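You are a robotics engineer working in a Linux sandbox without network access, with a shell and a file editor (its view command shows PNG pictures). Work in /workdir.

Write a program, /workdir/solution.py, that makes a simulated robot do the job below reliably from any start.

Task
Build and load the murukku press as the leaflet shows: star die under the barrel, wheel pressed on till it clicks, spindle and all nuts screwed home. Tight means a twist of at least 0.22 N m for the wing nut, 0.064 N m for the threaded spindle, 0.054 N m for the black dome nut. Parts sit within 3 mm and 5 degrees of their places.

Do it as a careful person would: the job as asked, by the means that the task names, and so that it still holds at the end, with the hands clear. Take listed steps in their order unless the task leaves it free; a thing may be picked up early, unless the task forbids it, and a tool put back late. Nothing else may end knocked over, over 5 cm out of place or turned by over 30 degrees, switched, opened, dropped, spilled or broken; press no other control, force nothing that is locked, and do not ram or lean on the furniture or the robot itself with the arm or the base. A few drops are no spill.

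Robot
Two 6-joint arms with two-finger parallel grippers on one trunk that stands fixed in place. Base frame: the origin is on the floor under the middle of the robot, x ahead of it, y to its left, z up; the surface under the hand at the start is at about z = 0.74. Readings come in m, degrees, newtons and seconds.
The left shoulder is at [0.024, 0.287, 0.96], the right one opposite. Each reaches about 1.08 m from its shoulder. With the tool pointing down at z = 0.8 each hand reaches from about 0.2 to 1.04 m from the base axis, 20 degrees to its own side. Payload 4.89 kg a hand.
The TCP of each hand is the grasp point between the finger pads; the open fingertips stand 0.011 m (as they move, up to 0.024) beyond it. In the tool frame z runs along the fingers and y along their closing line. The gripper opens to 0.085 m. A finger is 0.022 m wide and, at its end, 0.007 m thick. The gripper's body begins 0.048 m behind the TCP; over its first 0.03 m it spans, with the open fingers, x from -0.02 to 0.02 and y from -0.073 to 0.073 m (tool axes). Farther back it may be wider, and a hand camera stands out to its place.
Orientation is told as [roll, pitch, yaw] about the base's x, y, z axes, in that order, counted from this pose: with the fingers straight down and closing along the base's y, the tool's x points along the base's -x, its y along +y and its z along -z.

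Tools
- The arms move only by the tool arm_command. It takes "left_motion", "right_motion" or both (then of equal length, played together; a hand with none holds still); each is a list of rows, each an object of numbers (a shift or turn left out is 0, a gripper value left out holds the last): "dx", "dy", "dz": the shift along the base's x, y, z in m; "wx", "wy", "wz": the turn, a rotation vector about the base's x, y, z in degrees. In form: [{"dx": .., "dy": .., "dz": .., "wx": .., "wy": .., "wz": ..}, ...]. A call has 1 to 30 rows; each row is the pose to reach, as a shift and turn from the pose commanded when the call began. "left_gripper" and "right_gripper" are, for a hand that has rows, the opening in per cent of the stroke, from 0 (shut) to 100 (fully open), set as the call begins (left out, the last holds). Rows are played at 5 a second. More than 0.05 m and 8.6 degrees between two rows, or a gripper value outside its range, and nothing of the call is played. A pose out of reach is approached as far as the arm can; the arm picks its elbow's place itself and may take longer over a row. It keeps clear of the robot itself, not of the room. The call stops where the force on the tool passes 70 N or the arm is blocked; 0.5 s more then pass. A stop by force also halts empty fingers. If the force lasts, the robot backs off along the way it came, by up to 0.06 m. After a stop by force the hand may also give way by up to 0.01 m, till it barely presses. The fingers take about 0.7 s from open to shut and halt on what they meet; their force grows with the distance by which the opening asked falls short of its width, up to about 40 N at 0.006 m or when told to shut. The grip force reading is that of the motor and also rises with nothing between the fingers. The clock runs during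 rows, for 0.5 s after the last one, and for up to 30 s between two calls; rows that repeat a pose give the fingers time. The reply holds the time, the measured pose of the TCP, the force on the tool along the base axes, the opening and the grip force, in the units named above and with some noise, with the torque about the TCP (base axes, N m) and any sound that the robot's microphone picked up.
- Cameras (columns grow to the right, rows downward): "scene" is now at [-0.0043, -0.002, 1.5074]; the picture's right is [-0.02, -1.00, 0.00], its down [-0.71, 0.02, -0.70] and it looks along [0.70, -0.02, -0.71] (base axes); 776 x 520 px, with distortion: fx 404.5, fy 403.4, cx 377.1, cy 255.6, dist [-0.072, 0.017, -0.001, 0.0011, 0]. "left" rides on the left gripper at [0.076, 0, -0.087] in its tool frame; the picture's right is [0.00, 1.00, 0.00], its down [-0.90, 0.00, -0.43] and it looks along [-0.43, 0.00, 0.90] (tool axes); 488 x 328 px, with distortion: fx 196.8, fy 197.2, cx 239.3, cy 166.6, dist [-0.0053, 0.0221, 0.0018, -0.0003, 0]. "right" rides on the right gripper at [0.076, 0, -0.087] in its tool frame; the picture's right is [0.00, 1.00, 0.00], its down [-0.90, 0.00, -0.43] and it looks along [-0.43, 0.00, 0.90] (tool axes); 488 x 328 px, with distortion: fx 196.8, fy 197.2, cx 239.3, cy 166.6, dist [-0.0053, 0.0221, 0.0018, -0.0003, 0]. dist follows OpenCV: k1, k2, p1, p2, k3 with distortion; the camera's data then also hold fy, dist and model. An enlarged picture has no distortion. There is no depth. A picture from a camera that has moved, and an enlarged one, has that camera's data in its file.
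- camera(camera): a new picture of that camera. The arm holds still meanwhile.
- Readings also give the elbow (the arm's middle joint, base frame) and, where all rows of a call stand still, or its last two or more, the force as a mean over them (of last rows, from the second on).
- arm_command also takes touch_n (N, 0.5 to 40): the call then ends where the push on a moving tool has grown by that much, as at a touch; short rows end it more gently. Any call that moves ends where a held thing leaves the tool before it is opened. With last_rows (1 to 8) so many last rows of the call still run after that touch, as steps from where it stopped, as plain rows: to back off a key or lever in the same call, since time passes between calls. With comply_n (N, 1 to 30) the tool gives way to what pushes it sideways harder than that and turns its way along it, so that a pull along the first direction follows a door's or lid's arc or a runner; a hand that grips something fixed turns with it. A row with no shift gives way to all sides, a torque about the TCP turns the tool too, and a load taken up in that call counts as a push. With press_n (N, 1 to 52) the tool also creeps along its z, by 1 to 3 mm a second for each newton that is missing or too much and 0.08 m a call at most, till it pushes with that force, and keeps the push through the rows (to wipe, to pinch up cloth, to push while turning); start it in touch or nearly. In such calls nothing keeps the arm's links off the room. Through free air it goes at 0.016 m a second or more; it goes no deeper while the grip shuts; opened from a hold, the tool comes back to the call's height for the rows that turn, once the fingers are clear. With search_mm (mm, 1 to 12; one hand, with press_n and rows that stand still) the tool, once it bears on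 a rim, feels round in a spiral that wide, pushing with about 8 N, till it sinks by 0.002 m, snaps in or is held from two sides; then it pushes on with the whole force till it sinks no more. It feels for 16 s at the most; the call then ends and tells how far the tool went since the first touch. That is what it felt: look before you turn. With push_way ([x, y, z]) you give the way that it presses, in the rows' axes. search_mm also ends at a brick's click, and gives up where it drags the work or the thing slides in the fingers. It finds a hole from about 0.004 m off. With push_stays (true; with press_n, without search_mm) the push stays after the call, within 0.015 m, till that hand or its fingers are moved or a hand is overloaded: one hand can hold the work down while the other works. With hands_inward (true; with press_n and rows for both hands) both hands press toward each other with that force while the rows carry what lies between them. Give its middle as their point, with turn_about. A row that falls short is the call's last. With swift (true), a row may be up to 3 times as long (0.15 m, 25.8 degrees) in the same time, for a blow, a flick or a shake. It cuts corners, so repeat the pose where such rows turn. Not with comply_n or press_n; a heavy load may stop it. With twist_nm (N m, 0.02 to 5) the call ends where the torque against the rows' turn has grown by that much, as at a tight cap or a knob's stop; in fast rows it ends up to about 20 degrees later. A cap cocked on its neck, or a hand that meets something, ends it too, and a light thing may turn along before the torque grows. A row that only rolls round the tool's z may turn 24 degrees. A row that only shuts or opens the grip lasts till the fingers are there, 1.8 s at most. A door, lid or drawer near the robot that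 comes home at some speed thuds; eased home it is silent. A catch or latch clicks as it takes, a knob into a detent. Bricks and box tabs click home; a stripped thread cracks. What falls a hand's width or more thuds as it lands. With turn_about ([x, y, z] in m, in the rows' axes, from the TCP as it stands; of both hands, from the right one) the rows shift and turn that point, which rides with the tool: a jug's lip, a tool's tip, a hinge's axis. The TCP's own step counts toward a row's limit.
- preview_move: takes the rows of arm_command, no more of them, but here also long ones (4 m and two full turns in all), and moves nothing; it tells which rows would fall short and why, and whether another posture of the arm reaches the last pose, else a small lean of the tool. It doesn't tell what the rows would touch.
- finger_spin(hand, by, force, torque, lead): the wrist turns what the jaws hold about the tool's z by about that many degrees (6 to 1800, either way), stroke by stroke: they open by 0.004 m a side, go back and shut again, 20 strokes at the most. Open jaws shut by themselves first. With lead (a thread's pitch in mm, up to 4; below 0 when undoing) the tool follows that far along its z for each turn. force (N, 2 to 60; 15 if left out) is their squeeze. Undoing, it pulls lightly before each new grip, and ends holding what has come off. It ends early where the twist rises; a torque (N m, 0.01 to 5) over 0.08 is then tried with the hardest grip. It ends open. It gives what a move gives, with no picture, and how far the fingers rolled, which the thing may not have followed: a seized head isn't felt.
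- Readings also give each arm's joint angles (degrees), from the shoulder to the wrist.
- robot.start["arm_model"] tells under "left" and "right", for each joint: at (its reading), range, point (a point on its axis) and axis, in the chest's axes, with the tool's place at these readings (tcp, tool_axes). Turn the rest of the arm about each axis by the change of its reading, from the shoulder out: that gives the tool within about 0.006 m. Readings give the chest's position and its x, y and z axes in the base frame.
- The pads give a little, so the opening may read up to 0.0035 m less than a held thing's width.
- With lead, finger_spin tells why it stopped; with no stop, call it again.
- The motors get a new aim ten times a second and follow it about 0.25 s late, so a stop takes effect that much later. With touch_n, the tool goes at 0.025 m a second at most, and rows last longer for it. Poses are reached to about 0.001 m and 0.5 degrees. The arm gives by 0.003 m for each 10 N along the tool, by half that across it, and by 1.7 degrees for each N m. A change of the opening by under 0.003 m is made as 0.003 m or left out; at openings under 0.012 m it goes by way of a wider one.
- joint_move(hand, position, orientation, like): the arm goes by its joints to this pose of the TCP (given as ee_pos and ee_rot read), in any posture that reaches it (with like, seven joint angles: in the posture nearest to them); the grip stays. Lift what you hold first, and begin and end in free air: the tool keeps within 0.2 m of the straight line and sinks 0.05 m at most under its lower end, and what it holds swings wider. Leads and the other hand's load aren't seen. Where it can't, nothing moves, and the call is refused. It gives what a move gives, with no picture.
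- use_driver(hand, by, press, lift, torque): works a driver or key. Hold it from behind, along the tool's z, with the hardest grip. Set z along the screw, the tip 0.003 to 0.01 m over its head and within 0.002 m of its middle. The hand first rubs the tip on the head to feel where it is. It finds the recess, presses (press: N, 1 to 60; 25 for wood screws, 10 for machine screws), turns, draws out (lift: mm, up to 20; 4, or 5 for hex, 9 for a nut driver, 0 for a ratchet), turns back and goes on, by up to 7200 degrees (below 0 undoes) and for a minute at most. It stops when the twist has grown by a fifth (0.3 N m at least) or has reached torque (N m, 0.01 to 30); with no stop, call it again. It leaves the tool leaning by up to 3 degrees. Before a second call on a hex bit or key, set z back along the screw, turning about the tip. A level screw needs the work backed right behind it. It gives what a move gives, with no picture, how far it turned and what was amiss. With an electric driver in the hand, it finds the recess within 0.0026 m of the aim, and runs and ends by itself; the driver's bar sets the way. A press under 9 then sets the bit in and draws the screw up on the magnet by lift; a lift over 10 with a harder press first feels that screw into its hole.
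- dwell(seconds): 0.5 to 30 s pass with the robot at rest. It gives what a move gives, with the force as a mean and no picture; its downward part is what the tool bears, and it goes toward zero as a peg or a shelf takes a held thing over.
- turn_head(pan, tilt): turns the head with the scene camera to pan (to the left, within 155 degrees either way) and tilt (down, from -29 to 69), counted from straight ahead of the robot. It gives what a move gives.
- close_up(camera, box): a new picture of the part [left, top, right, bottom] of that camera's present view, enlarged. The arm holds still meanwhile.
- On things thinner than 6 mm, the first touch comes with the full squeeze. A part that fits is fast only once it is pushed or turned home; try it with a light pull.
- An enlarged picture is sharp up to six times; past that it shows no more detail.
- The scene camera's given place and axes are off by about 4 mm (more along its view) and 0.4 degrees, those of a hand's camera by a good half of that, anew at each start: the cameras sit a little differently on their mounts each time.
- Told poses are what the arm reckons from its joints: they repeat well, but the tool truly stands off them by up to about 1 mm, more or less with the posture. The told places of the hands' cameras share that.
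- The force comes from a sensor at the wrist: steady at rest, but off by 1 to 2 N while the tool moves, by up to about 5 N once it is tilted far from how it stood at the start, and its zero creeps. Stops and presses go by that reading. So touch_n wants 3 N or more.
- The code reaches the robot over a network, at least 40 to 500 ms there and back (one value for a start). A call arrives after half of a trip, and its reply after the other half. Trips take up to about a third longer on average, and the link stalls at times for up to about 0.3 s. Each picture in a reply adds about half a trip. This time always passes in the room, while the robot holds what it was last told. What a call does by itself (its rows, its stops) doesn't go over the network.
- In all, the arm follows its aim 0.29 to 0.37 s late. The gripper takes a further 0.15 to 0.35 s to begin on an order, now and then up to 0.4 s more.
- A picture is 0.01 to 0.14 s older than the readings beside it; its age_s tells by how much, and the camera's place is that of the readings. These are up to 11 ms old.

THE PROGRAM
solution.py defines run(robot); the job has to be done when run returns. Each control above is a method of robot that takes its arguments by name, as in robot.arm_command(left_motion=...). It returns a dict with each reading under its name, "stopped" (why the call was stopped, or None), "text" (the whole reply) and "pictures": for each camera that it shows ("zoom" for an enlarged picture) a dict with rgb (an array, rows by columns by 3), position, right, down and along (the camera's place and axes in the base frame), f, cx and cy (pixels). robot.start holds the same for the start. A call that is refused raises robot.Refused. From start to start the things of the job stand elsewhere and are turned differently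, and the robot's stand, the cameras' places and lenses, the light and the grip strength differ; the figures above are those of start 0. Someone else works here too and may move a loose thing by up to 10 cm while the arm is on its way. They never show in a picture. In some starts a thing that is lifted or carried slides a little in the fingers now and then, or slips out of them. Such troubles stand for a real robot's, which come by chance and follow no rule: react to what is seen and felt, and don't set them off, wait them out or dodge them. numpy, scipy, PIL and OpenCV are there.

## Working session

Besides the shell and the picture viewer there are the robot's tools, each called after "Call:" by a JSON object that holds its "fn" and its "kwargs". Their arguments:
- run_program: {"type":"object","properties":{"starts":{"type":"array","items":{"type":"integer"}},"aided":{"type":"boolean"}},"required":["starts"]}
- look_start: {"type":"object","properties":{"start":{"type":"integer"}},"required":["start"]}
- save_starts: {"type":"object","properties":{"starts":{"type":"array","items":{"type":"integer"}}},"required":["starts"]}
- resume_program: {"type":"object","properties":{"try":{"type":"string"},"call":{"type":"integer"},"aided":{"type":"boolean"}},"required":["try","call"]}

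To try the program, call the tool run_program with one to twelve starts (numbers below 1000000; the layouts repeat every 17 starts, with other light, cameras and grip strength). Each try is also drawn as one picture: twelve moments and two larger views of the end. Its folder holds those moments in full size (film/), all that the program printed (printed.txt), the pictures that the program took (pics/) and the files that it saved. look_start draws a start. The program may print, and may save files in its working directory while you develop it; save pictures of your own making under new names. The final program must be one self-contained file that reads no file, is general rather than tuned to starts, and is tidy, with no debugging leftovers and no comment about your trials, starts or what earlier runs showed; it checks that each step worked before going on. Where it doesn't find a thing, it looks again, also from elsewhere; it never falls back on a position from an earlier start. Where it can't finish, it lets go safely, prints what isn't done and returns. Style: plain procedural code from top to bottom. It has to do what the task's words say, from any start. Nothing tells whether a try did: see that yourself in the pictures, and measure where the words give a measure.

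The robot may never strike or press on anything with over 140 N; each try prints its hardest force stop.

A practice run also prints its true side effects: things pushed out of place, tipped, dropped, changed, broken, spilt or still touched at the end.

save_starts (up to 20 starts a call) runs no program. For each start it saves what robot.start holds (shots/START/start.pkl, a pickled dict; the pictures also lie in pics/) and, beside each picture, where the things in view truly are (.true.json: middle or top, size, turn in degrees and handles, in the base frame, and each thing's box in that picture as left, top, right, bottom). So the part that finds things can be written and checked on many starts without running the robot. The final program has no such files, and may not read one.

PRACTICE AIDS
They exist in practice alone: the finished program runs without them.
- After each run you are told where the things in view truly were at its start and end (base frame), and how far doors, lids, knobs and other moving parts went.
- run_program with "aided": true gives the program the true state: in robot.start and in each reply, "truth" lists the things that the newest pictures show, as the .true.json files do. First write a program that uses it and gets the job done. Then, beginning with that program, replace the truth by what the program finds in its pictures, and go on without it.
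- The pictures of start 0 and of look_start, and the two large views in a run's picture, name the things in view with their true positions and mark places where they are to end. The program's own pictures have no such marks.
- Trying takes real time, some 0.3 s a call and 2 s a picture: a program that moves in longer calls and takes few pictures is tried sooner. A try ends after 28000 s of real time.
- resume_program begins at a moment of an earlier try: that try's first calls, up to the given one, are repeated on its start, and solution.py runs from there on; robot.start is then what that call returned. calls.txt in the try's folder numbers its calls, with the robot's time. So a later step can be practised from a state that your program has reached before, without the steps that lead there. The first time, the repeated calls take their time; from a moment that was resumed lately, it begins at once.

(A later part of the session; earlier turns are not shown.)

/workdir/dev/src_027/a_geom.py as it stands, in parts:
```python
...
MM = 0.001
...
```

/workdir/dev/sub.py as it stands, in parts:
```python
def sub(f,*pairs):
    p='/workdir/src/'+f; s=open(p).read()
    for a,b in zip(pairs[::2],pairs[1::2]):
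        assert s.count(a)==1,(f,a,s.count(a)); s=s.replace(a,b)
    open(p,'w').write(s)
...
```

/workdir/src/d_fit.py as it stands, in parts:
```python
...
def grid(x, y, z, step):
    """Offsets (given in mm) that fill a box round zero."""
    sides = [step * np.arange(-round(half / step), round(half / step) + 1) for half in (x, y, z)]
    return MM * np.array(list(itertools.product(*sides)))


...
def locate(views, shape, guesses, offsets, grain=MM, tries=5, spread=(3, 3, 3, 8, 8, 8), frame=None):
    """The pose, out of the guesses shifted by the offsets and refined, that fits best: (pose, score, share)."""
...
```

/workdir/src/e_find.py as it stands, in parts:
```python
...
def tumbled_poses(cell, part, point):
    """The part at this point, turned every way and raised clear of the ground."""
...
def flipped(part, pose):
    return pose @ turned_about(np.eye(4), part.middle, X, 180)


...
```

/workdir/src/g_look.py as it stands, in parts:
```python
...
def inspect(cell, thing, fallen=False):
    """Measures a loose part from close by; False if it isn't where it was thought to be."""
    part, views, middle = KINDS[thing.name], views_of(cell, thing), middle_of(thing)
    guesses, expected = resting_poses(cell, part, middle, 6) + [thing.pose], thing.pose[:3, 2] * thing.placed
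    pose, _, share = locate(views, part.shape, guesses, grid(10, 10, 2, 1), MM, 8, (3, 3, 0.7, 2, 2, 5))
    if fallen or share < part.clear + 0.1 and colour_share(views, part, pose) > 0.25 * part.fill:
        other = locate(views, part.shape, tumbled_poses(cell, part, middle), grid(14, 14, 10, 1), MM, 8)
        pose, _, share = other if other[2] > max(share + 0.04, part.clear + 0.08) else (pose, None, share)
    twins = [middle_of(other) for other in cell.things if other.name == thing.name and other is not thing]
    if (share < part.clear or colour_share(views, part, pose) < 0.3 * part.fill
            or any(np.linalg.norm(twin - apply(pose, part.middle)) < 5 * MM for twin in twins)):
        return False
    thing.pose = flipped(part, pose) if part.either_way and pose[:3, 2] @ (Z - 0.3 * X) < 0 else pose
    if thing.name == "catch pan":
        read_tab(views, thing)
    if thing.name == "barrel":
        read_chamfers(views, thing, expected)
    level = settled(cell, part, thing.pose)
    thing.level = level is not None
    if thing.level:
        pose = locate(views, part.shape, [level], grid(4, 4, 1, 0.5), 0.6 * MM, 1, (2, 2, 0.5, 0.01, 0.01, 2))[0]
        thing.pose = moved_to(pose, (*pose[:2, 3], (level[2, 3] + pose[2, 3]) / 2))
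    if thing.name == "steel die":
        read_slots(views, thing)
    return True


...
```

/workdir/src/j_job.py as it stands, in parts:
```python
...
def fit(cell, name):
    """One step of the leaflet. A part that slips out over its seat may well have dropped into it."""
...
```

```bash
cd /workdir; cat src/h_handle*
```

```text
# ---------------------------------------------------------------- planning grasps

ANY_TILT, SMALL_TILT = range(0, 181, 5), range(0, 31, 5)
BACK_OFF, SHORT_BACK_OFF, RELEASE_GAP = 45 * MM, 22 * MM, 7 * MM


def seat(pose, yaws=ALL_ROUND, entry=0, drop=0, slack=1.5, tilts=SMALL_TILT, grips=None, way_in=None, thread=None,
         back_off=BACK_OFF):
    """A place for a part. It comes by the points of way_in, is guided over the last entry mm and is let go
    drop mm above the place, or up to slack mm higher; tilts are the allowed angles between the fingers and its axis."""
    return SimpleNamespace(pose=pose, yaws=yaws, entry=entry * MM, drop=drop * MM, slack=slack * MM, tilts=tilts,
                           grips=grips, thread=thread, back_off=back_off,
                           way_in=MM * np.array(way_in or [(0, 0, entry + 35), (0, 0, entry + 7)]))


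def grasps(part, place):
    """(cost, tool pose on the part, width, bite), cheapest first."""
    found = []
    for (rank, (point, width, bite, sides)), tilt in itertools.product(enumerate(part.grips[:place.grips]), place.tilts):
        for way, aside, side in itertools.product(SIDES[:1 + (tilt > 0)], (0, 4, -4)[:1 + 2 * (tilt > 0)], sides):
            grasp = shift(*MM * np.array(point)) @ turn(Z, side) @ turn(Y, way * tilt) @ DOWN
            found.append((tilt / 25 + 0.5 * rank + abs(aside) / 20,
                          grasp @ shift(aside * MM, 0, bite * MM - fingertip(width * MM)), width * MM, bite * MM))
    return sorted(found, key=lambda choice: choice[0])


def pinch(points):
    """Where pads that end at z = 0 and close along y meet these points: the lowest and highest y, and how far
    from square they bear; None if that won't hold."""
    outside = np.hypot(np.maximum(np.abs(points[:, 0]) - 5.5 * MM, 0), np.maximum(points[:, 2] + 5.5 * MM, 0)) - 5.5 * MM
    near, wider = points[outside < -1.5 * MM], points[outside < 1.5 * MM]
    if not len(near) or not 6 * MM < np.ptp(near[:, 1]) < 65 * MM:
        return None
    low, high = near[:, 1].min(), near[:, 1].max()
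    one, other = (near[np.abs(near[:, 1] - side) < 0.4 * MM][:, ::2] for side in (low, high))
    skew = np.linalg.norm(np.max([one.min(0) - other.max(0), other.min(0) - one.max(0), (0, 0)], 0)) / (high - low)
    slope = max(low - wider[:, 1].min(), wider[:, 1].max() - high) / (3 * MM)
    return (low, high, skew + slope) if skew + slope < 0.3 else None


def rough_grasps(part, pose):
    """Grasps across the part just as it lies, which do for moving it to a better place."""
    points, found = apply(pose, part.cloud), []
    for yaw, lean, cant in itertools.product(range(0, 360, 10), (0, 20, -20, 40, -40), (0, 15, -15, 30, -30)):
        frame = shift(*apply(pose, part.middle)) @ turn(Z, yaw) @ turn(X, cant) @ turn(Y, lean) @ DOWN
        local = apply(inverse(frame), points)
        for aside, bite in itertools.product(MM * np.array([0, 5, -5, 10, -10]), MM * np.array([6, 3, 0])):
            if contact := pinch(local - (aside, 0, bite)):
                low, high, skew = contact
                grasp = inverse(pose) @ frame @ shift(aside, (low + high) / 2, bite - fingertip(high - low))
                found.append((6 * skew + (abs(lean) + abs(cant)) / 60 + (abs(aside) - bite) / (10 * MM), grasp, high - low, 0))
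    return sorted(found, key=lambda choice: choice[0])


def awkwardness(cell, tree, hand, stations):
    """How ill the arm suits these (tool, width) pairs; infinite if one of them won't do."""
    joints = [joints_for(hand, tool) for tool, _ in stations]
    if any(q is None for q in joints):
        return np.inf
    room = AMPLE
    for tool, width in stations:
        room = min(room, clearance(cell, tree, hand, tool, width))
        if room < 0:
            return np.inf
    return (0.6 * max(1 - room / (5 * MM), 0) + max(1 - min(q[2] for q in joints) / 25, 0)
            + max(joints[0][4] - 138, 0) / 8 + 0.3 * (joints[0][5] / 170) ** 4 + 0.5 * (angle(stations[0][0][:3, 2], -Z) / 45) ** 2)


def taking(cell, tree, hand, thing, tool, width, opening):
    """The awkwardness of reaching for a part and lifting it."""
    back = BACK_OFF if thing.lift else SHORT_BACK_OFF
    stations = [(tool, width)] + [(tool @ shift(z=-share * back), opening) for share in (0, 0.3, 0.6, 1)]
    return awkwardness(cell, tree, hand, stations + [(shift(z=thing.lift) @ tool, width)])


def leaving(cell, tree, hand, place, tool, width):
    """The awkwardness of bringing a part to its seat, turning it there if it screws, and drawing back."""
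    last = shift(z=place.drop - (place.thread.length if place.thread else 0)) @ tool
    stations = [(last, width)] + [(shift(*step) @ tool, width) for step in place.way_in]
    stations += [(last @ shift(z=-back), width + RELEASE_GAP) for back in np.linspace(0, place.back_off, 3)]
    stations += [(turned_about(shift(*place.way_in[-1]) @ tool, place.pose[:3, 3], place.pose[:3, 2], degrees), width)
                 for degrees in (-65, 65) if place.thread]
    return awkwardness(cell, tree, hand, stations)


def open_goals(cell, thing, seats, without=()):
    """The (seat, pose) pairs to which no loose part bars the way."""
    clouds = [apply(other.pose, KINDS[other.name].cloud) for other in cell.things
              if not other.fitted and not any(other is spared for spared in (thing, *without))]
    tree = cKDTree(np.concatenate(clouds + [np.zeros((1, 3))]))
    goals = [(place, place.pose @ turn(Z, yaw)) for place in seats for yaw in place.yaws]
    return [(place, goal) for place, goal in goals if all(
        tree.query(apply(goal, KINDS[thing.name].sparse) + step, distance_upper_bound=5 * MM)[0].min() > 4 * MM
        for step in [*between(place.way_in[0], place.way_in[-1] * (1, 1, 0) + place.way_in[0] * Z, 15 * MM),
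                     place.way_in[-1]])]


def failures(cell, tool):
    """How often a grasp much like this one has gone wrong."""
    return sum(np.linalg.norm(tool[:3, 3] - other[:3, 3]) < 15 * MM and np.abs(np.diag(tool.T @ other)[:3]).min() > 0.9
               for other in cell.failed)


def plan_move(cell, thing, seats, without=(), rough=False):
    """The best hand, grasp and seat for taking the part straight to one of the seats, or None."""
    part, tree, goals = KINDS[thing.name], obstacles(cell, [thing, *without]), open_goals(cell, thing, seats, without)
    own, known, best = cKDTree(part.cloud), {}, SimpleNamespace(cost=np.inf)

    def fits(grasp, opening):
        points = np.concatenate([apply(frame, FINGER_POINTS) for frame in finger_frames(opening)] + [BODY_POINTS])
        return all(own.query(apply(grasp @ shift(z=-back * MM), points), distance_upper_bound=2 * MM)[0].min() > 1.6 * MM
                   for back in (0, 12, 24))

    if not goals:
        return None
    for cost, grasp, width, bite in rough_grasps(part, thing.pose) if rough else grasps(part, seats[0]):
        tool = thing.pose @ grasp
        if cost >= best.cost:
            break
        ends = [(place, goal) for place, goal in goals if goal[2] @ grasp[:, 2] < -0.4] if tool[2, 2] < -0.4 else []
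        for hand, gap in itertools.product(HANDS if ends else (), (14 * MM, RELEASE_GAP)):
            so_far = cost + 0.4 * (gap == RELEASE_GAP) + 2 * failures(cell, tool)
            so_far += taking(cell, tree, hand, thing, tool, width, width + gap) if so_far < best.cost else 0
            for place, goal in ends if so_far < best.cost and fits(grasp, width + RELEASE_GAP) else ():
                key = (hand, id(place), width, tuple(np.round(goal @ grasp, 4).flat))
                if key not in known:
                    known[key] = leaving(cell, tree, hand, place, goal @ grasp, width)
                total = so_far + known[key]
                total += 0.1 * np.linalg.norm(turn_between(tool, goal @ grasp)) / 180 if total < best.cost else 0
                if total < best.cost:
                    best = SimpleNamespace(cost=total, thing=thing, hand=hand, grasp=grasp, width=width, bite=bite,
                                           opening=width + gap, place=place, goal=goal, aloft=False, lost=False, way_out=[])
    return best if best.cost < np.inf else None


# ---------------------------------------------------------------- picking and placing

def view_of_part(cell, hand, thing, size):
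    part = KINDS[thing.name]
    view = photo(cell, hand, around(middle_of(thing), part.radius + size))
    return view | {"blocks": view["blocks"] + scenery(cell, thing)}


def pick(cell, plan):
    """Goes to the part, makes sure that it is still there, grips it and lifts it."""
    thing, hand, part = plan.thing, plan.hand, KINDS[plan.thing.name]
    cell.failed.append(thing.pose @ plan.grasp)
    travel(cell, hand, thing.pose @ plan.grasp @ shift(z=-BACK_OFF), plan.opening)
    views = prepared([view_of_part(cell, hand, thing, 10 * MM)], part, middle_of(thing))
    pose, _, share = locate(views, part.shape, [thing.pose], grid(4, 4, 0, 0.5), 0.5 * MM, 1, (1.5, 1.5, 0.1, 0.1, 0.1, 1))
    if share < part.clear - 0.1:
        raise Trouble(f"the {thing.name} isn't where it was")
    thing.pose = pose
    tool = pose @ plan.grasp
    slide(cell, hand, tool @ shift(z=-0.7 * BACK_OFF), tool, step=5 * MM, touch_n=5)
    if np.linalg.norm(tool_of(cell, hand)[:3, 3] - tool[:3, 3]) > 2 * MM:
        slide(cell, hand, tool, step=3 * MM, touch_n=5)
    if np.linalg.norm(tool_of(cell, hand)[:3, 3] - tool[:3, 3]) > 2.5 * MM:
        slide(cell, hand, tool @ shift(z=-BACK_OFF))
        raise Trouble(f"the fingers met something on their way to the {thing.name}")
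    if plan.bite < 0:
        slide(cell, hand, tool @ shift(z=7.5 * MM), step=0.7 * MM, touch_n=3)
    off = inverse(tool) @ tool_of(cell, hand)
    plan.grasp = plan.grasp @ shift(off[0, 3], 0, off[2, 3]) @ turn(Y, turn_between(np.eye(4), off)[1])
    set_width(cell, hand, plan.width - part.give if part.give else 0)
    cell.held = plan
    check_grip(cell)
    thing.pose = held_pose(cell)
    plan.looks = view_of_part(cell, hand, thing, 18 * MM), thing.pose
    plan.aloft = True
    slide(cell, hand, shift(z=thing.lift) @ tool, step=8 * MM)
    check_grip(cell)
    cell.failed.pop()


def held_pose(cell):
    return tool_of(cell, cell.held.hand) @ inverse(cell.held.grasp)


def holds_something(cell):
    hand = cell.held.hand
    return not cell.held.lost and width_of(cell, hand) > 1.5 * MM and cell.now[hand + "_grasp_force"] > 1.5


def check_grip(cell):
    plan = cell.held
    surplus = width_of(cell, plan.hand) - plan.width + KINDS[plan.thing.name].give
    if not holds_something(cell) or not -5 * MM < surplus < 3 * MM:
        raise Trouble(f"the fingers don't hold the {plan.thing.name}")


def has_slid(cell, view):
    """Whether the held part has moved in the hand's picture since it was gripped."""
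    before, pose = cell.held.looks
    point, reach = pose[:3, 3], 15
    scale = max(0.3 * MM / pixel_size(before, point), 1)
    part, fingers = (cv2.dilate(covered(before, blocks), disc(before, point, 2.5 * MM))
                     for blocks in ([(KINDS[cell.held.thing.name].shape, pose)], before["blocks"][:2]))
    zoom = view["f"] / before["f"]
    tone = cv2.warpAffine(view["tone"], np.c_[zoom * np.eye(2), view["centre"] - zoom * before["centre"]],
                          part.shape[::-1], flags=cv2.WARP_INVERSE_MAP | cv2.INTER_LINEAR, borderMode=cv2.BORDER_REPLICATE)
    old, new = edge_field(before, scale), edge_field({"tone": tone}, scale)
    old *= cv2.resize(np.float32(part > fingers), old.shape[1::-1])[..., None]
    match = cv2.matchTemplate(np.pad(new, ((reach, reach), (reach, reach), (0, 0))), old, cv2.TM_CCORR)
    moved = np.linalg.norm(np.array(np.unravel_index(match.argmax(), match.shape)) - reach)
    L(f'slid {moved * scale * pixel_size(before, point) / MM:.1f} {match.max() / np.sum(old * old):.2f} {match[reach, reach] / np.sum(old * old):.2f}')
    return moved * scale * pixel_size(before, point) > MM and match.max() > 1.15 * match[reach, reach]


def sight(cell):
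    """One picture shows whether the part has slid in the fingers, and how far the press is off its noted place."""
    plan = cell.held
    plan.thing.pose = held_pose(cell)
    view = view_of_part(cell, plan.hand, plan.thing, 18 * MM)
    if has_slid(cell, view):
        raise Trouble(f"the {plan.thing.name} has slid in the fingers")
    view["blocks"].append((KINDS[plan.thing.name].shape, plan.thing.pose))
    standing = [(BASE, cell.base)] + [(KINDS[thing.name].shape, thing.pose) for thing in cell.things if thing.fitted]
    x, _ = refine(lambda x: [(view | {"eye": shift(*-x * MM) @ view["eye"]}, *item) for item in standing],
                  (1, 1, 0.4), (8, 6, 4, 3, 2))
    L('base off',x)
    return x * MM


def height_over(cell, goal):
    """How high the held part is above this pose."""
    return held_pose(cell)[2, 3] - goal[2, 3]


def sink(cell, goal, depth, force):
    """Lowers the held part straight down to depth above the goal; whether it got there."""
    hand, enough = cell.held.hand, max(depth, 0) + cell.held.place.slack
    if height_over(cell, goal) > enough:
        slide(cell, hand, shift(z=depth - height_over(cell, goal)) @ cell.aim[hand], step=4 * MM, touch_n=force)
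        check_grip(cell)
    return height_over(cell, goal) <= enough


def feel_way_in(cell, goal, depth):
    """The held part has landed on a rim. The hand feels round for the hole; the spindle, which would swing
    in the fingers, is lifted and tried again close by."""
    hand = cell.held.hand
    if cell.held.thing.name != "spindle":
        play(cell, hand, [cell.aim[hand]] * 3, press_n=8, search_mm=5, push_way=[0, 0, -1])
        return sink(cell, goal, depth, 10)
    landed = cell.aim[hand]
    across = turn(Z, heading(landed[:3, 1]))[:3, :3]
    for spot in ((0, 2.2), (0, -2.2), (2, 0), (-2, 0), (0, 4.4), (0, -4.4), (2, 3), (2, -3), (-2, -3), (-2, 3)):
        aside = MM * across @ (*spot, 0)
        slide(cell, hand, shift(z=4 * MM) @ cell.aim[hand], shift(*aside + 3 * MM * Z) @ landed)
        if sink(cell, goal, depth, 4):
            slide(cell, hand, shift(*-aside) @ cell.aim[hand], step=MM)
            return True
    return False


def lower(cell, goal):
    """Lowers the held part into its place."""
    hand, place = cell.held.hand, cell.held.place
    end = place.drop or -place.slack
    inside = max(place.entry - 5 * MM - place.slack, end)
    slide(cell, hand, shift(z=inside) @ goal @ cell.held.grasp, step=3 * MM, touch_n=4)
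    check_grip(cell)
    for depth, force in ((inside, 4), (end, 8)):
        if not (sink(cell, goal, depth, force) or place.entry and feel_way_in(cell, goal, depth)):
            raise Trouble(f"the {cell.held.thing.name} doesn't go in")


def let_go(cell):
    plan = cell.held
    set_width(cell, plan.hand, max(plan.width, width_of(cell, plan.hand)) + RELEASE_GAP)
    cell.held = None
    slide(cell, plan.hand, cell.aim[plan.hand] @ shift(z=-plan.place.back_off))


def bring(cell):
    """Carries the held part to just before its place, and gives the place as the hand's camera sees it."""
    plan = cell.held
    travel(cell, plan.hand, shift(*plan.place.way_in[0]) @ plan.goal @ plan.grasp)
    check_grip(cell)
    goal = shift(*sight(cell)) @ plan.goal
    way_in = [shift(*step) @ goal @ plan.grasp for step in plan.place.way_in]
    plan.way_out = way_in[::-1]
    if slide(cell, plan.hand, *way_in, step=8 * MM):
        raise Trouble(f"the {plan.thing.name} was stopped on its way in")
    return goal


def note_place(plan):
    """Notes that the part is where the plan takes it."""
    plan.thing.pose, plan.thing.placed = plan.goal, True
    plan.thing.lift = max(LIFT, plan.place.entry + 15 * MM)


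def put(cell):
    lower(cell, bring(cell))
    note_place(cell.held)
    let_go(cell)


def set_down(cell):
    """Lowers the held part onto a clear place till it touches."""
    plan = cell.held
    travel(cell, plan.hand, shift(*plan.place.way_in[0]) @ plan.goal @ plan.grasp)
    for _ in range(3):
        if height_over(cell, plan.goal) > 1.5 * MM:
            slide(cell, plan.hand, shift(z=-1.5 * MM) @ plan.goal @ plan.grasp, step=4 * MM, touch_n=4)
    note_place(plan)
    let_go(cell)


def seated(cell, thing):
    """Whether the part is seen to be where it was put. An empty barrel has the dough's outline, but shows brass;
    a die that rests on the rim of its ring leans but little."""
    part, wanted, views = KINDS[thing.name], thing.pose, views_of(cell, thing)
    pose, _, share = locate(views, part.shape, [wanted], grid(4, 4, 4, 0.7), 0.7 * MM, 1, (2, 2, 2, 3, 3, 3))
    off = apply(pose, part.middle) - middle_of(thing)
    L('seated?', thing.name, f'share {share:.2f} colour {colour_share(views, part, pose):.2f} brass {colour_share(views, part, pose, "brass"):.2f}', off/MM, f'{angle(pose[:3, 2], Z):.1f}')
    if share < 0.48 or thing.name == "dough" and colour_share(views, part, pose, "brass") > 0.6:
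        return False
    thing.pose = pose
    if thing.name == "steel die":
        read_slots(views, thing)
        if thing.slotted and abs(wrap(heading(thing.pose[:3, 0]) - heading(wanted[:3, 0]), 180)) > 4.5:
            return False
    return (np.linalg.norm(off[:2]) < 3.2 * MM and off[2] < 2.5 * MM
            and angle(pose[:3, 2], Z) < (2.2 if part.shape is DIE else 4.5))
```

```bash
cd /workdir; cat src/i_screw* src/j_job*
```

```text
# ---------------------------------------------------------------- screwing and pressing

def thread(pitch, torque, opening, winged=False, turns=6):
    """A thread of this pitch (mm), to be done up till the twist has grown by torque;
    between strokes the fingers open to opening (mm)."""
    return SimpleNamespace(pitch=pitch * MM, length=turns * pitch * MM, degrees=360 * turns, torque=torque,
                           opening=opening * MM, winged=winged)


def free_turn(plan, way):
    """How far the arm can turn the part from its goal, anticlockwise for way 1 and clockwise for -1."""
    goal = shift(*plan.place.way_in[-1]) @ plan.goal
    blocked = (a for a in range(5, 360, 5) if joints_for(plan.hand, goal @ turn(Z, way * a) @ plan.grasp) is None)
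    return max(next(blocked, 360) - 10, 0)


def stroke(cell, screw, end, width=None, step=22, pause=0, **options):
    """Turns the hand about the screw's axis till it stands at end (degrees clockwise). With the fingers
    shut it follows the thread down, and the turn is counted. Gives the reason for a stop."""
    plan, idle = cell.held, bool(width)
    step = step if angle(plan.grasp[:3, 2], -Z) < 1 else min(step, 8)

    def tool_at(degrees):
        turned = screw.turned + (0 if idle else degrees - screw.at)
        return screw.axis @ turn(Z, -degrees) @ shift(z=-min(screw.pitch * turned / 360, screw.length)) @ plan.grasp

    poses = [tool_at(degrees) for degrees in np.linspace(screw.at, end, int(abs(end - screw.at) / step) + 2)]
    stop = follow(cell, plan.hand, [cell.aim[plan.hand]] * (width is not None) + poses + poses[-1:] * pause, width, **options)
    tool = tool_of(cell, plan.hand)
    reached = wrap(heading(tool_at(0)[:3, 1]) - heading(tool[:3, 1]) - 170) + 170
    if idle and stop:
        raise Trouble(f"the hand was stopped while turning back ({stop})")
    if not idle:
        if not holds_something(cell):
            raise Trouble(f"the fingers don't hold the {plan.thing.name}")
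        screw.axis = shift(*0.5 * (tool - tool_at(reached))[:2, 3]) @ screw.axis
        screw.turned += reached - screw.at
        L('stroke', f'{reached:.0f} {screw.turned:.0f}', rel(tool @ inverse(plan.grasp)), stop and stop[:20], cell.now[plan.hand+'_torque'])
    screw.at = reached
    return stop


def has_taken(cell):
    """A light pull tells whether the thread holds the part."""
    hand = cell.held.hand
    slack, pulls = tool_of(cell, hand), []
    for rise in (0.8, 3.3):
        play(cell, hand, [shift(z=rise * MM) @ slack] * 4)
        pulls.append(-cell.now[hand + "_force"][2])
    L('pull', pulls)
    play(cell, hand, [slack] * 2)
    return pulls[1] - pulls[0] > 2.5


def start_thread(cell):
    """Sets the held part on its thread and turns it under a light push till the thread takes it."""
    plan = cell.held
    plan.goal = plan.goal @ turn(Z, free_turn(plan, 1))
    for _ in range(3):
        goal = bring(cell)
        lower(cell, goal)
        axis = moved_to(goal, (*held_pose(cell)[:2, 3], goal[2, 3]))
        screw = SimpleNamespace(**vars(plan.place.thread), axis=axis, at=0, turned=0)
        stroke(cell, screw, min(free_turn(plan, -1), 180), step=8, twist_nm=0.25, press_n=5, push_way=[0, 0, -1])
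        if has_taken(cell):
            return screw
        slide(cell, plan.hand, shift(*plan.place.way_in[-1]) @ goal @ turn(Z, -screw.at) @ plan.grasp, step=5 * MM)
    raise Trouble(f"the thread doesn't take the {plan.thing.name}")


def take_anew(cell, screw):
    """Lets go of a part that stands in its thread and takes it again, if the arm can do so more upright."""
    thing = cell.held.thing
    plan = plan_move(cell, thing, [seat(screw.axis, [0], way_in=[(0, 0, 0)], thread=screw, back_off=SHORT_BACK_OFF)])
    if plan and angle(plan.grasp[:3, 2], -Z) < angle(cell.held.grasp[:3, 2], -Z) - 4:
        let_go(cell)
        plan.goal = screw.axis = screw.axis @ turn(Z, free_turn(plan, 1))
        tool = screw.axis @ shift(z=-screw.pitch * screw.turned / 360) @ plan.grasp
        travel(cell, plan.hand, tool @ shift(z=-SHORT_BACK_OFF), screw.opening)
        slide(cell, plan.hand, tool, step=5 * MM)
        cell.held, screw.at = plan, 0


def twist_at(cell, screw, end, width=None):
    """Turns the hand to end and reads the twist there."""
    stroke(cell, screw, end, width, step=22 if width else 10, pause=3)
    return cell.now[cell.held.hand + "_torque"] @ screw.axis[:3, 2]


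def turn_home(cell, screw):
    """Turns the part in quick strokes till it is nearly home, then step by step till the twist is well over the one
    that is wanted. On a round part the pads slide before the twist gets too great."""
    span, near = free_turn(cell.held, -1), screw.degrees - 30
    lap, guard = (180, {"twist_nm": 0.2}) if screw.winged else (span, {})
    while screw.turned < near - 5:
        if screw.at > lap - 2:
            stroke(cell, screw, screw.at - lap, screw.opening)
        if stroke(cell, screw, min(lap, screw.at + near - screw.turned), 0, **guard):
            break
    while screw.turned < screw.degrees + 720:
        zero, twists = twist_at(cell, screw, screw.at % 180 if screw.winged else 0, screw.opening), [0, 0]
        set_width(cell, cell.held.hand, 0)
        while screw.at < span - 20:
            step = 20 if not screw.winged else 10 if twists[-1] < 0.07 else 4
            twists.append(twist_at(cell, screw, screw.at + step) - zero)
            L('twist', f'{screw.turned:.0f} {twists[-1]:.2f}')
            if (twists[-1] if screw.winged else np.median(twists[-3:])) > screw.torque:
                if screw.turned < screw.degrees - 270:
                    raise Trouble(f"the {cell.held.thing.name} has stuck before it is home")
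                return
    raise Trouble(f"the {cell.held.thing.name} doesn't get tight")


def screw_in(cell):
    thing, screw = cell.held.thing, start_thread(cell)
    thing.pose, thing.lift, cell.held.aloft = screw.axis, 0, False
    try:
        if not screw.winged:
            take_anew(cell, screw)
        turn_home(cell, screw)
    except Trouble as trouble:
        raise DeadEnd(trouble)
    thing.pose = screw.axis @ turn(Z, -screw.at) @ shift(z=-screw.length)
    let_go(cell)


def clicked(cell):
    return "snap" in cell.heard or "click" in cell.heard


def press_on(cell, plan):
    """The fingertips press on the wheel's hub, astride the spindle's end, till it clicks."""
    hand, gap, tool = plan.hand, 13 * MM, moved_to(plan.goal @ plan.grasp, (0, 0, 0))
    tips = apply(tool, np.concatenate([apply(frame, FINGER_POINTS) for frame in finger_frames(gap)]))
    lowest = tips[tips[:, 2] < tips[:, 2].min() + 0.5 * MM].mean(0)
    tool = moved_to(tool, apply(plan.thing.pose, (0, 0, 18 * MM)) - lowest)
    slide(cell, hand, shift(z=15 * MM) @ tool, width=gap)
    cell.heard = ""
    slide(cell, hand, shift(z=-3 * MM) @ tool, step=3 * MM, touch_n=4)
    for force in (22, 30, 38):
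        if not clicked(cell):
            play(cell, hand, [cell.aim[hand]] * 8, press_n=force, push_way=[0, 0, -1])
    slide(cell, hand, shift(z=20 * MM) @ tool)
    if not clicked(cell):
        raise Trouble("the wheel doesn't click")


# ---------------------------------------------------------------- the job

STEPS = ("catch pan", "steel die", "steel die", "star die", "barrel", "dough", "piston", "sleeve", "sleeve", "bridge",
         "washer", "washer", "wing nut", "wing nut", "spindle", "wheel", "dome nut")


def new_cell(robot):
    cell = SimpleNamespace(robot=robot, now=robot.start, lens={hand: np.eye(4) for hand in HANDS}, base=None,
                           things=[], mistaken=[], failed=[], held=None, heard="")
    cell.aim = {hand: tool_of(cell, hand) for hand in HANDS}
    return cell


def on_base(cell, x, y, z):
    return cell.base @ shift(x * MM, y * MM, z * MM)


def over(cell, name, z):
    """The place at height z over the middle of a part that is fitted."""
    host = [thing for thing in cell.things if thing.name == name and thing.fitted][-1]
    return moved_to(cell.base, (*middle_of(host)[:2], cell.base[2, 3] + z * MM))


def within_reach(pose, height):
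    """The pose, leaned toward the robot by no more than a hand needs to reach this height (mm) on its axis."""
    leaned = (pose @ turn(Y, -lean) for lean in np.arange(0, 2.6, 0.5))
    return next((pose for pose in leaned if any(
        joints_for(hand, pose @ shift(z=height * MM) @ DOWN) is not None for hand in HANDS)), pose)


def place_for(cell, thing):
    """The part's seat in the press."""
    side = SIDES[sum(other.fitted and other.name == thing.name for other in cell.things) % 2]
    low = [(-25, 0, 12), (0, 0, 9)]
    if thing.name == "catch pan":
        return seat(on_base(cell, -8, 0, PLATE_TOP), [0], slack=3, way_in=[(-90, 0, 17), (0, 0, 16), (0, 0, 6)])
    if thing.name == "steel die":
        return seat(on_base(cell, 0, SIDE_RING_Y if thing.slotted else -SIDE_RING_Y, PLATE_TOP),
                    (0, 180) if thing.slotted else ALL_ROUND, entry=3, drop=1)
    if thing.name == "star die":
        return seat(on_base(cell, 0, 0, DECK_TOP), entry=4, drop=1)
    if thing.name == "barrel":
        return seat(over(cell, "star die", 55), entry=9, slack=2.5)
    if thing.name == "dough":
        return seat(over(cell, "barrel", 55), entry=62, drop=46)
    if thing.name == "piston":
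        return seat(over(cell, "barrel", 91), entry=26, drop=3)
    if thing.name == "sleeve":
        return seat(on_base(cell, 0, side * STUD_Y, DECK_TOP), entry=108, drop=2, slack=2.5)
    if thing.name == "bridge":
        return seat(on_base(cell, 0, 0, 136), (0, 180), entry=24, slack=2.5)
    if thing.name == "washer":
        return seat(on_base(cell, 0, side * STUD_Y, 148), entry=12, drop=6)
    if thing.name == "wing nut":
        return seat(within_reach(on_base(cell, 0, side * STUD_Y, 157.5), 44), entry=3, slack=2, tilts=[0], grips=1, way_in=low,
                    back_off=SHORT_BACK_OFF, thread=thread(1.25, 0.33, 48, winged=True))
    if thing.name == "spindle":
        return seat(on_base(cell, 0, 0, 139), entry=19, slack=3.5, way_in=[(-25, 0, 31), (0, 0, 26)],
                    back_off=SHORT_BACK_OFF, thread=thread(2, 0.085, 36))
    if thing.name == "wheel":
        return seat(on_base(cell, 0, 0, 200.3), entry=24, slack=2.5, way_in=[(-25, 0, 34), (0, 0, 30)],
                    back_off=SHORT_BACK_OFF)
    return seat(on_base(cell, 0, 0, 224), slack=2.5, grips=1, way_in=low, back_off=SHORT_BACK_OFF, thread=thread(1, 0.08, 32))


def free_spots(cell, thing):
    """A few clear places on the front of the board, away from the pan's way in."""
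    radius, tree = KINDS[thing.name].radius, obstacles(cell, [thing])
    spots = MM * np.array([(x, y, 0) for x in range(-200, -90, 15) for y in range(-390, 391, 15)])
    if not any(other.fitted for other in cell.things):
        spots = spots[np.abs(spots[:, 1]) > radius + 80 * MM]
    spots = apply(cell.base, spots)
    spots = spots[on_board(cell, spots, radius + 10 * MM)]
    room = tree.query(spots + 10 * MM * Z)[0] - radius
    merit = np.minimum(room, 60 * MM) - 0.05 * np.linalg.norm(spots - thing.pose[:3, 3], axis=1)
    chosen = []
    for i in np.argsort(-merit):
        if room[i] > 15 * MM and all(np.linalg.norm(spots[i] - other) > 0.1 for other in chosen):
            chosen.append(spots[i])
    return chosen[:4]


def upright_seats(cell, thing):
    if thing.name == "spindle":
        return []
    return [seat(moved_to(cell.base, spot), range(0, 360, 30), slack=3, tilts=ANY_TILT) for spot in free_spots(cell, thing)]


def lying_seats(cell, thing):
    """Places at which the part lies on its side, with its top toward the robot."""
    part = KINDS[thing.name]
    return [seat(resting(cell, part, spot, turn(Z, yaw - 90) @ turn(X, part.lying)), range(0, 360, 180 if part.spin else 15),
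                 slack=3, tilts=ANY_TILT) for spot in free_spots(cell, thing) for yaw in (0, 40, -40) if part.lying]


def leads_on(cell, thing, place, seats):
    """Whether the part, set down at this place, could be taken on to one of the seats."""
    twin = SimpleNamespace(**vars(thing) | {"pose": place.pose, "lift": LIFT})
    return plan_move(cell, twin, seats, [thing]) is not None


def plan_set_down(cell, thing, seats):
    """A move to a place from which the part can be taken to the seats, at once or after standing it up there."""
    for rough, places in itertools.product((False, True), (upright_seats(cell, thing), lying_seats(cell, thing))):
        for _ in range(4):
            plan = plan_move(cell, thing, places, rough=rough)
            if plan and (leads_on(cell, thing, plan.place, seats) or plan.goal[2, 2] < 0.9
                         and leads_on(cell, thing, plan.place, upright_seats(cell, thing))):
                return plan
            places = [place for place in places if place is not plan.place] if plan else []
    return None


def plan_away(cell, thing, without=()):
    """Any move to a clear place."""
    plans = (plan_move(cell, thing, places, without, rough) for rough, places in itertools.product(
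        (False, True), (upright_seats(cell, thing), lying_seats(cell, thing))))
    return next((plan for plan in plans if plan), None)


def plan_clearing(cell, thing, seats):
    """A move that takes a loose part out of this one's way."""
    ends = np.array([middle_of(thing), seats[0].pose[:3, 3] + seats[0].way_in[0]])
    near = sorted((other for other in cell.things if not other.fitted and other is not thing),
                  key=lambda other: np.linalg.norm((ends - middle_of(other))[:, :2], axis=1).min())[:3]
    for count, other in enumerate(near, 1):
        if plan_move(cell, thing, seats, near[:count]) or thing.pose[2, 2] < 0.9 and plan_away(cell, thing, near[:count]):
            if not inspect(cell, other):
                forget(cell, other)
                raise Trouble(f"the {other.name} isn't where it was")
            return plan_away(cell, other)
    return None


def known_well(thing):
    """The barrel's ends can be told apart only when it stands, and the spindle's tip is sure only when it lies level."""
    if thing.name == "barrel":
        return thing.pose[2, 2] > 0.8
    return thing.name != "spindle" or thing.level or thing.placed


def take_up(cell, name):
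    """Takes up a part in a grasp that suits its seat. If need be it is first stood up or brought nearer,
    or another is moved out of its way."""
    for _ in range(6):
        thing = find(cell, name)
        seats = [place_for(cell, thing)]
        plan = plan_move(cell, thing, seats) if known_well(thing) else None
        if plan:
            L('plan',plan.hand,f'{plan.cost:.2f}',rel(thing.pose@plan.grasp),'->',rel(plan.goal@plan.grasp))
            pick(cell, plan)
            return plan
        plan = plan_set_down(cell, thing, seats) or plan_clearing(cell, thing, seats)
        if not plan:
            forget(cell, thing)
            cell.things.append(thing)
            break
        L('setdown plan',plan.thing.name,plan.hand,f'{plan.cost:.2f}',rel(plan.thing.pose@plan.grasp),'->',rel(plan.goal@plan.grasp),'part',rel(plan.goal))
        pick(cell, plan)
        set_down(cell)
    raise Trouble(f"there is no way to take the {name}")


def push_pan_home(cell, hand, pan):
    """The shut fingers push the pan by its tab till it meets the back stop."""
    before, behind = (moved_to(tool_of(cell, hand), on_base(cell, x, 0, 50)[:3, 3]) for x in (-87, -64))
    slide(cell, hand, shift(z=25 * MM) @ before, width=0)
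    slide(cell, hand, before)
    for _ in range(2):
        if np.linalg.norm(tool_of(cell, hand)[:3, 3] - behind[:3, 3]) > 6 * MM:
            slide(cell, hand, behind, step=3 * MM, touch_n=4)
    slide(cell, hand, before, shift(z=40 * MM) @ before)
    pan.pose = on_base(cell, 0, 0, PLATE_TOP)


def slipped_out(cell):
    return cell.held and cell.held.aloft and not holds_something(cell)


def fit(cell, name):
    """One step of the leaflet. A part that slips out over its seat may well have dropped into it."""
    plan = take_up(cell, name)
    try:
        screw_in(cell) if plan.place.thread else put(cell)
    except Trouble:
        if not slipped_out(cell) or np.linalg.norm((held_pose(cell) - plan.goal)[:2, 3]) > 30 * MM:
            raise
        note_place(plan)
        let_go(cell)
        if plan.place.thread or name in ("catch pan", "wheel"):
            raise
    if name == "catch pan":
        push_pan_home(cell, plan.hand, plan.thing)
    if name == "wheel":
        press_on(cell, plan)
    elif not plan.place.thread and not seated(cell, plan.thing):
        raise Trouble(f"the {name} isn't seen to sit right")
    plan.thing.fitted = True


def put_aside(cell):
    """Takes the held part out of the press and sets it down on a clear place."""
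    plan = cell.held
    if plan.way_out:
        tool = tool_of(cell, plan.hand)
        slide(cell, plan.hand, moved_to(tool, (*tool[:2, 3], plan.way_out[0][2, 3])), step=6 * MM)
        slide(cell, plan.hand, *[moved_to(tool, pose[:3, 3]) for pose in plan.way_out])
    tree = obstacles(cell, [plan.thing])
    for places in (upright_seats(cell, plan.thing), lying_seats(cell, plan.thing)):
        choices = [(leaving(cell, tree, plan.hand, place, goal @ plan.grasp, plan.width), place, goal)
                   for place, goal in open_goals(cell, plan.thing, places)]
        cost, place, goal = min(choices, key=lambda choice: choice[0], default=(np.inf, None, None))
        if cost < np.inf and holds_something(cell):
            plan.place, plan.goal, plan.way_out = place, goal, []
            return set_down(cell)


def recover(cell):
    """After trouble: leaves what the hand holds in a safe place and draws back."""
    for _ in range(2):
        try:
            if cell.held and cell.held.aloft and holds_something(cell):
                put_aside(cell)
            break
        except Trouble as trouble:
            L('put_aside failed', trouble)
            continue
    if slipped_out(cell):
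        forget(cell, cell.held.thing)
    if cell.held:
        let_go(cell)


def persist(cell, step, *details, tries=7):
    """Does a step, and again after trouble."""
    for tries_left in reversed(range(tries)):
        try:
            return step(cell, *details)
        except Trouble as trouble:
            L('TROUBLE', trouble)
            recover(cell)
            if not tries_left or isinstance(trouble, DeadEnd):
                raise


def park(cell):
    for hand in HANDS:
        travel(cell, hand, PARKED[hand])


def run(robot):
    cell, done = new_cell(robot), 0
    try:
        persist(cell, get_ready, tries=2)
        for name in STEPS:
            persist(cell, fit, name)
            done += 1
        print("The press is built and loaded.")
    except Trouble as trouble:
        print(f"Stopped because {trouble}. Not fitted: {', '.join(STEPS[done:])}.")
    try:
        if cell.base is not None:
            park(cell)
    except Trouble as trouble:
        print(f"The hands aren't parked, because {trouble}.")
```

```bash
cd /workdir; cat dev/build.py dev/m1.py dev/m2.py; cat /tmp/t.py; ls dev runs | head -100; nproc
```

```text
"build.py [main.py [state.pkl]] [keep]: with no arguments the final program"
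import sys,glob,base64,zlib,re
a=[x for x in sys.argv[1:] if x!='keep']
s=''.join(open(f).read() for f in sorted(glob.glob('/workdir/src/*.py'))).rstrip()+'\n'
if a:
    st=base64.b64encode(zlib.compress(open(a[1],'rb').read())).decode() if len(a)>1 else ''
    first=int(re.search(r'state_(\d+)',a[1]).group(1)) if st else 0
    s+=f'\nKEEP={"keep" in sys.argv}\nSTATE="{st}"\nFIRST={first}\n'+open('/workdir/dev/hooks.py').read()+open(a[0]).read()
else: s=re.sub(r'(?m)^ *L\(.*\n','',s)
compile(s,'s','exec'); open('/workdir/solution.py','w').write(s); print(len(s.split('\n')),'lines')
def dev_main(cell):
    vars(cell).setdefault("failed",[])
    if not STATE:
        persist(cell, get_ready, tries=2); save('ready')
        for t in cell.things: L('seen',t.name,rel(t.pose))
    done=sum(t.fitted for t in cell.things)
    try:
        for name in STEPS[done:]:
            L('=====',name)
            persist(cell, fit, name); save(name.replace(' ',''))
        print('DONE')
    except Trouble as t:
        print('STOP',name,t)
    park(cell)
# fault injection: the fingers are opened over the press once for each step
_rng=None; _follow=follow; _todo=[False]
def follow(cell,hand,poses,width=None,**o):
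    f=sys._getframe(1)
    if _todo[0] and f.f_code.co_name=='travel' and f.f_back.f_code.co_name=='bring':
        _todo[0]=False
        d=[np.linalg.norm((p-poses[-1])[:2,3]) for p in poses]; far=_rng.choice([0,0.015,0.03,0.05,0.08])
        k=next(i for i,x in enumerate(d) if x<=far+1e-6)
        _follow(cell,hand,poses[:k+1],width)
        if not cell.held.lost:
            L('INJECT',cell.held.thing.name,rel(held_pose(cell)))
            play(cell,hand,poses[k:k+3],width_of(cell,hand)+0.02); cell.held.lost=True
        return 'injected'
    return _follow(cell,hand,poses,width,**o)
_turn_home=turn_home
def turn_home(cell,screw):
    if cell.held.thing.name=='spindle': _turn_home(cell,screw)
    else: screw.length=screw.pitch/2
def dev_main(cell):
    global _rng
    _rng=np.random.default_rng(int(np.sum(cell.robot.start['pictures']['scene']['rgb'].astype(int))))
    if not STATE:
        persist(cell, get_ready, tries=2); save('ready')
    for name in STEPS[sum(t.fitted for t in cell.things):]:
        L('=====',name); _todo[0]=name not in SKIP
        try: persist(cell, fit, name, tries=4)
        except Trouble as t:
            L('FAILED',name,t); print('FAILED',name,t)
            if name in('star die','sleeve','bridge','spindle','wheel','barrel'): break
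            th=next((x for x in cell.things if x.name==name and not x.fitted),None)
            if th is None: th=loose(name,on_base(cell,600,0,0)); cell.things.append(th)
            th.fitted=True
        save(name.replace(' ',''))
    park(cell)
SKIP=('catch pan',)
__name__='x'
exec(open('/workdir/dev/pairs.py').read())
def L(*a): pass
c=load('029_start35/state_*steeldie.pkl'); c.things=[t for t in c.things if t.name!='steel die' or t.fitted]
for n in (154,158,170):
    V=[make_view(pic('029_start35',j),c.lens['left'],blocks=scenery(c)) for j in (n-2,n)]
    views_of=lambda *a: V
    t=loose('steel die',shift(*apply(c.base,(-.008,.12,.026))-KINDS['steel die'].middle)); t0=time.time()
    print(inspect(c,t,True),rel(c,t.pose),agreement(V,DIE,t.pose),locate(V,DIE,[flipped(KINDS['steel die'],t.pose)],grid(2,2,2,1))[1:],t.slotted,time.time()-t0)
dev:
LL.pkl
base.py
build.py
c2.py
cal.py
cal2.py
coll.py
cs.py
ev.py
fake.py
fm.py
hooks.py
lg
lib.py
m1.py
m2.py
mkset.py
mont.py
pairs.py
parts0.py
plan.py
set
src_027
sub.py
x1.py

runs:
002_start1
003_start0
004_start0
005_start0
006_start0
007_start1
007_start10
007_start2
007_start3
007_start4
007_start5
007_start7
007_start8
008_start0
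009_start0
010_start0
011_start0
012_start0
013_start0
014_start0
015_start0
016_start0
017_start0
018_start3
018_start5
018_start7
019_start3
020_start3
021_start3
022_start3
023_start3
024_start11
024_start12
024_start13
024_start14
024_start15
024_start16
024_start6
024_start9
025_start3
026_start3
027_start0
027_start5
027_start7
028_start18
028_start22
028_start26
028_start28
029_start35
029_start39
029_start43
029_start45
2
```

```bash
cd /workdir; cat > /tmp/e.py <<'E'
exec(open('/workdir/dev/sub.py').read())
sub('g_look.py','''        other = locate(views, part.shape, tumbled_poses(cell, part, middle), grid(14, 14, 10, 1), MM, 8)
''','''        other = locate(views, part.shape, tumbled_poses(cell, part, middle), grid(14, 14, 10, 1), MM, 8)
        other = max(other, locate(views, part.shape, [flipped(part, other[0])], grid(3, 3, 3, 1)), key=lambda fit: fit[1])
''')
E
cat dev/sub.py; python3 /tmp/e.py; OMP_NUM_THREADS=1 python3 /tmp/t.py
```

```text
def sub(f,*pairs):
    p='/workdir/src/'+f; s=open(p).read()
    for a,b in zip(pairs[::2],pairs[1::2]):
        assert s.count(a)==1,(f,a,s.count(a)); s=s.replace(a,b)
    open(p,'w').write(s)
def swap(f,start,end,new):
    "replace from the text start up to (not including) the text end; end None = end of file"
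    p='/workdir/src/'+f; s=open(p).read(); i=s.index(start); j=len(s) if end is None else s.index(end,i+1)
    open(p,'w').write(s[:i]+new+s[j:])
True [ -6.3 121.   10.9] tilt 6.3 dir -40 yaw -5 (np.float64(360.6047526526226), np.float64(0.7339429782750899)) (np.float64(86.34761205086602), np.float64(0.4967629094263245)) True 14.421045064926147
True [ -6.2 121.   11. ] tilt 6.3 dir -40 yaw -5 (np.float64(348.5214725803831), np.float64(0.7217917079525912)) (np.float64(89.92627093920726), np.float64(0.5012203673310441)) True 13.828518629074097
True [ -5.9 120.6  11.2] tilt 4.0 dir -35 yaw -6 (np.float64(251.29017425108532), np.float64(0.6283756398444859)) (np.float64(211.36395868184223), np.float64(0.6393027383056398)) True 14.871834516525269
```

```bash
cd /workdir; python3 dev/build.py dev/m2.py; cat dev/hooks.py | head -80; cat dev/lg
```

```text
2019 lines

# ======== DEV HOOKS
import pickle,time,base64,os,zlib,json
np.set_printoptions(precision=2,suppress=True,linewidth=170)
_D=SimpleNamespace(cell=None,n=0,log=open('log.txt','w'),rec=[],k=0,truth={},moves=open('moves.txt','w'))
def L(*a):
    print(f"[{_D.n}|{_D.cell.now['time']:.0f}s]" if _D.cell else '',*a,file=_D.log,flush=True)
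def rel(T):
    R=inverse(_D.cell.base)@T if getattr(_D.cell,'base',None) is not None else T
    return f"{(R[:3,3]*1000).round(1)} tilt {angle(R[:3,2],Z):.1f} dir {heading(R[:3,2]):.0f} yaw {heading(R[:3,0]):.0f}"
class _Robot:
    def __init__(s,r): s.r=r; s.start=r.start; s.Refused=r.Refused
    def __getattr__(s,k):
        def f(**a):
            r=getattr(s.r,k)(**a); _D.n+=1
            if r.get('truth'): _D.truth[_D.n]=r['truth']
            if k=='arm_command': print(_D.n,json.dumps([a,{x:r[x] for x in r if x.endswith(('ee_pos','ee_rot','stopped','text'))}]),file=_D.moves,flush=True)
            if k not in('close_up','camera','preview_move'):
                h='left' if 'left_motion' in a or a.get('hand')=='left' else 'right'
                o={x:y for x,y in a.items() if 'motion' not in x}
                if r['stopped'] or set(o)-{h+'_gripper'} or len(a.get(h+'_motion',[]))==1 or 'sound' in r['text'].lower() or 'heard' in r['text'].lower():
                    b=_D.cell.base[:3,3] if getattr(_D.cell,'base',None) is not None else 0
                    extra=[l for l in r['text'].split('\n') if not l.startswith(('time','left','right','chest','head'))]
                    L('   >',k[:3],h[0],len(a.get(h+'_motion',[])),{x.replace(h+'_',''):np.round(y,3).tolist() for x,y in o.items()},((np.array(r[h+'_ee_pos'])-b)*1000).round(1),np.array(r[h+'_ee_rot']),'F',np.array(r[h+'_force']),'T',np.array(r[h+'_torque']),'w',round(r[h+'_width']*1000,1),r[h+'_grasp_force'],' '.join(extra).replace('the force on the tool changed by as much as was asked','TOUCH').split('; the commanded pose')[0][:400] if 'search_mm' not in a and 'press_n' not in a else ' '.join(extra)[:500])
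            return r
        return f
_locate=locate
def locate(views,shape,guesses,offsets,*a,**k):
    t0=time.time(); res=_locate(views,shape,guesses,offsets,*a,**k)
    who=sys._getframe(1).f_code.co_name
    if who not in('candidates','spot_parts'):
        name=([n for n,p in KINDS.items() if p.shape is shape]+['-'])[0].replace('steel ','')
        L(' locate',who,name,rel(res[0]),f'share {res[2]:.2f} moved {np.linalg.norm(res[0][:3,3]-guesses[0][:3,3])*1000:.1f}mm {angle(res[0][:3,2],guesses[0][:3,2]):.1f}deg {time.time()-t0:.1f}s')
        ims=[]
        for v in views[:3]:
            im=v['rgb'].copy(); _,px,_=outline_in(v,shape,res[0],6)
            for u,w in px: cv2.circle(im,(int(round(u*8)),int(round(w*8))),6,(0,255,0),-1,cv2.LINE_AA,3)
            ims.append(cv2.resize(im,(488,327)))
        _D.k+=1; cv2.imwrite(f'fit_{_D.n:04d}_{_D.k:03d}_{who}_{name.replace(" ","")}.jpg',np.hstack(ims)[:,:,::-1])
        if KEEP: _D.rec.append((who,name,[{x:v[x] for x in('rgb','eye','f','centre')}|{'blocks':v['blocks']} for v in views],guesses[0],res[0],res[2],_D.n))
    return res
import sys,traceback
def save(tag):
    c=_D.cell; pickle.dump({k:v for k,v in vars(c).items() if k not in('robot','now','fixed')},open(f'state_{_D.n:04d}_{tag}.pkl','wb'))
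def dev_cell(robot):
    c=new_cell(_Robot(robot)); _D.cell=c
    if STATE:
        vars(c).update(pickle.loads(zlib.decompress(base64.b64decode(STATE)))); note_fixtures(c); _D.n=FIRST
        for t in c.things: vars(t).update({'placed':False,'lift':LIFT}|vars(t))
        if c.held: vars(c.held).update({'aloft':True,'way_out':[],'bite':1}|vars(c.held))
    return c
def run(robot):
    c=dev_cell(robot)
    try: dev_main(c)
    except Exception: L(traceback.format_exc()); print(traceback.format_exc()[-150:])
    finally:
        if KEEP: pickle.dump(_D.rec,open('rec.pkl','wb'))
        if _D.truth: pickle.dump(_D.truth,open('truth.pkl','wb'))
#!/bin/bash
# lg run [from-pattern]
f=$(ls -d /workdir/runs/$1*|head -1)/log.txt
grep -v '^    [a-z~^]\|^  *[~^]*$' $f | sed -n "/${2:-.}/,\$p" | sed 's/  */ /g' | cut -c1-${W:-230}
```

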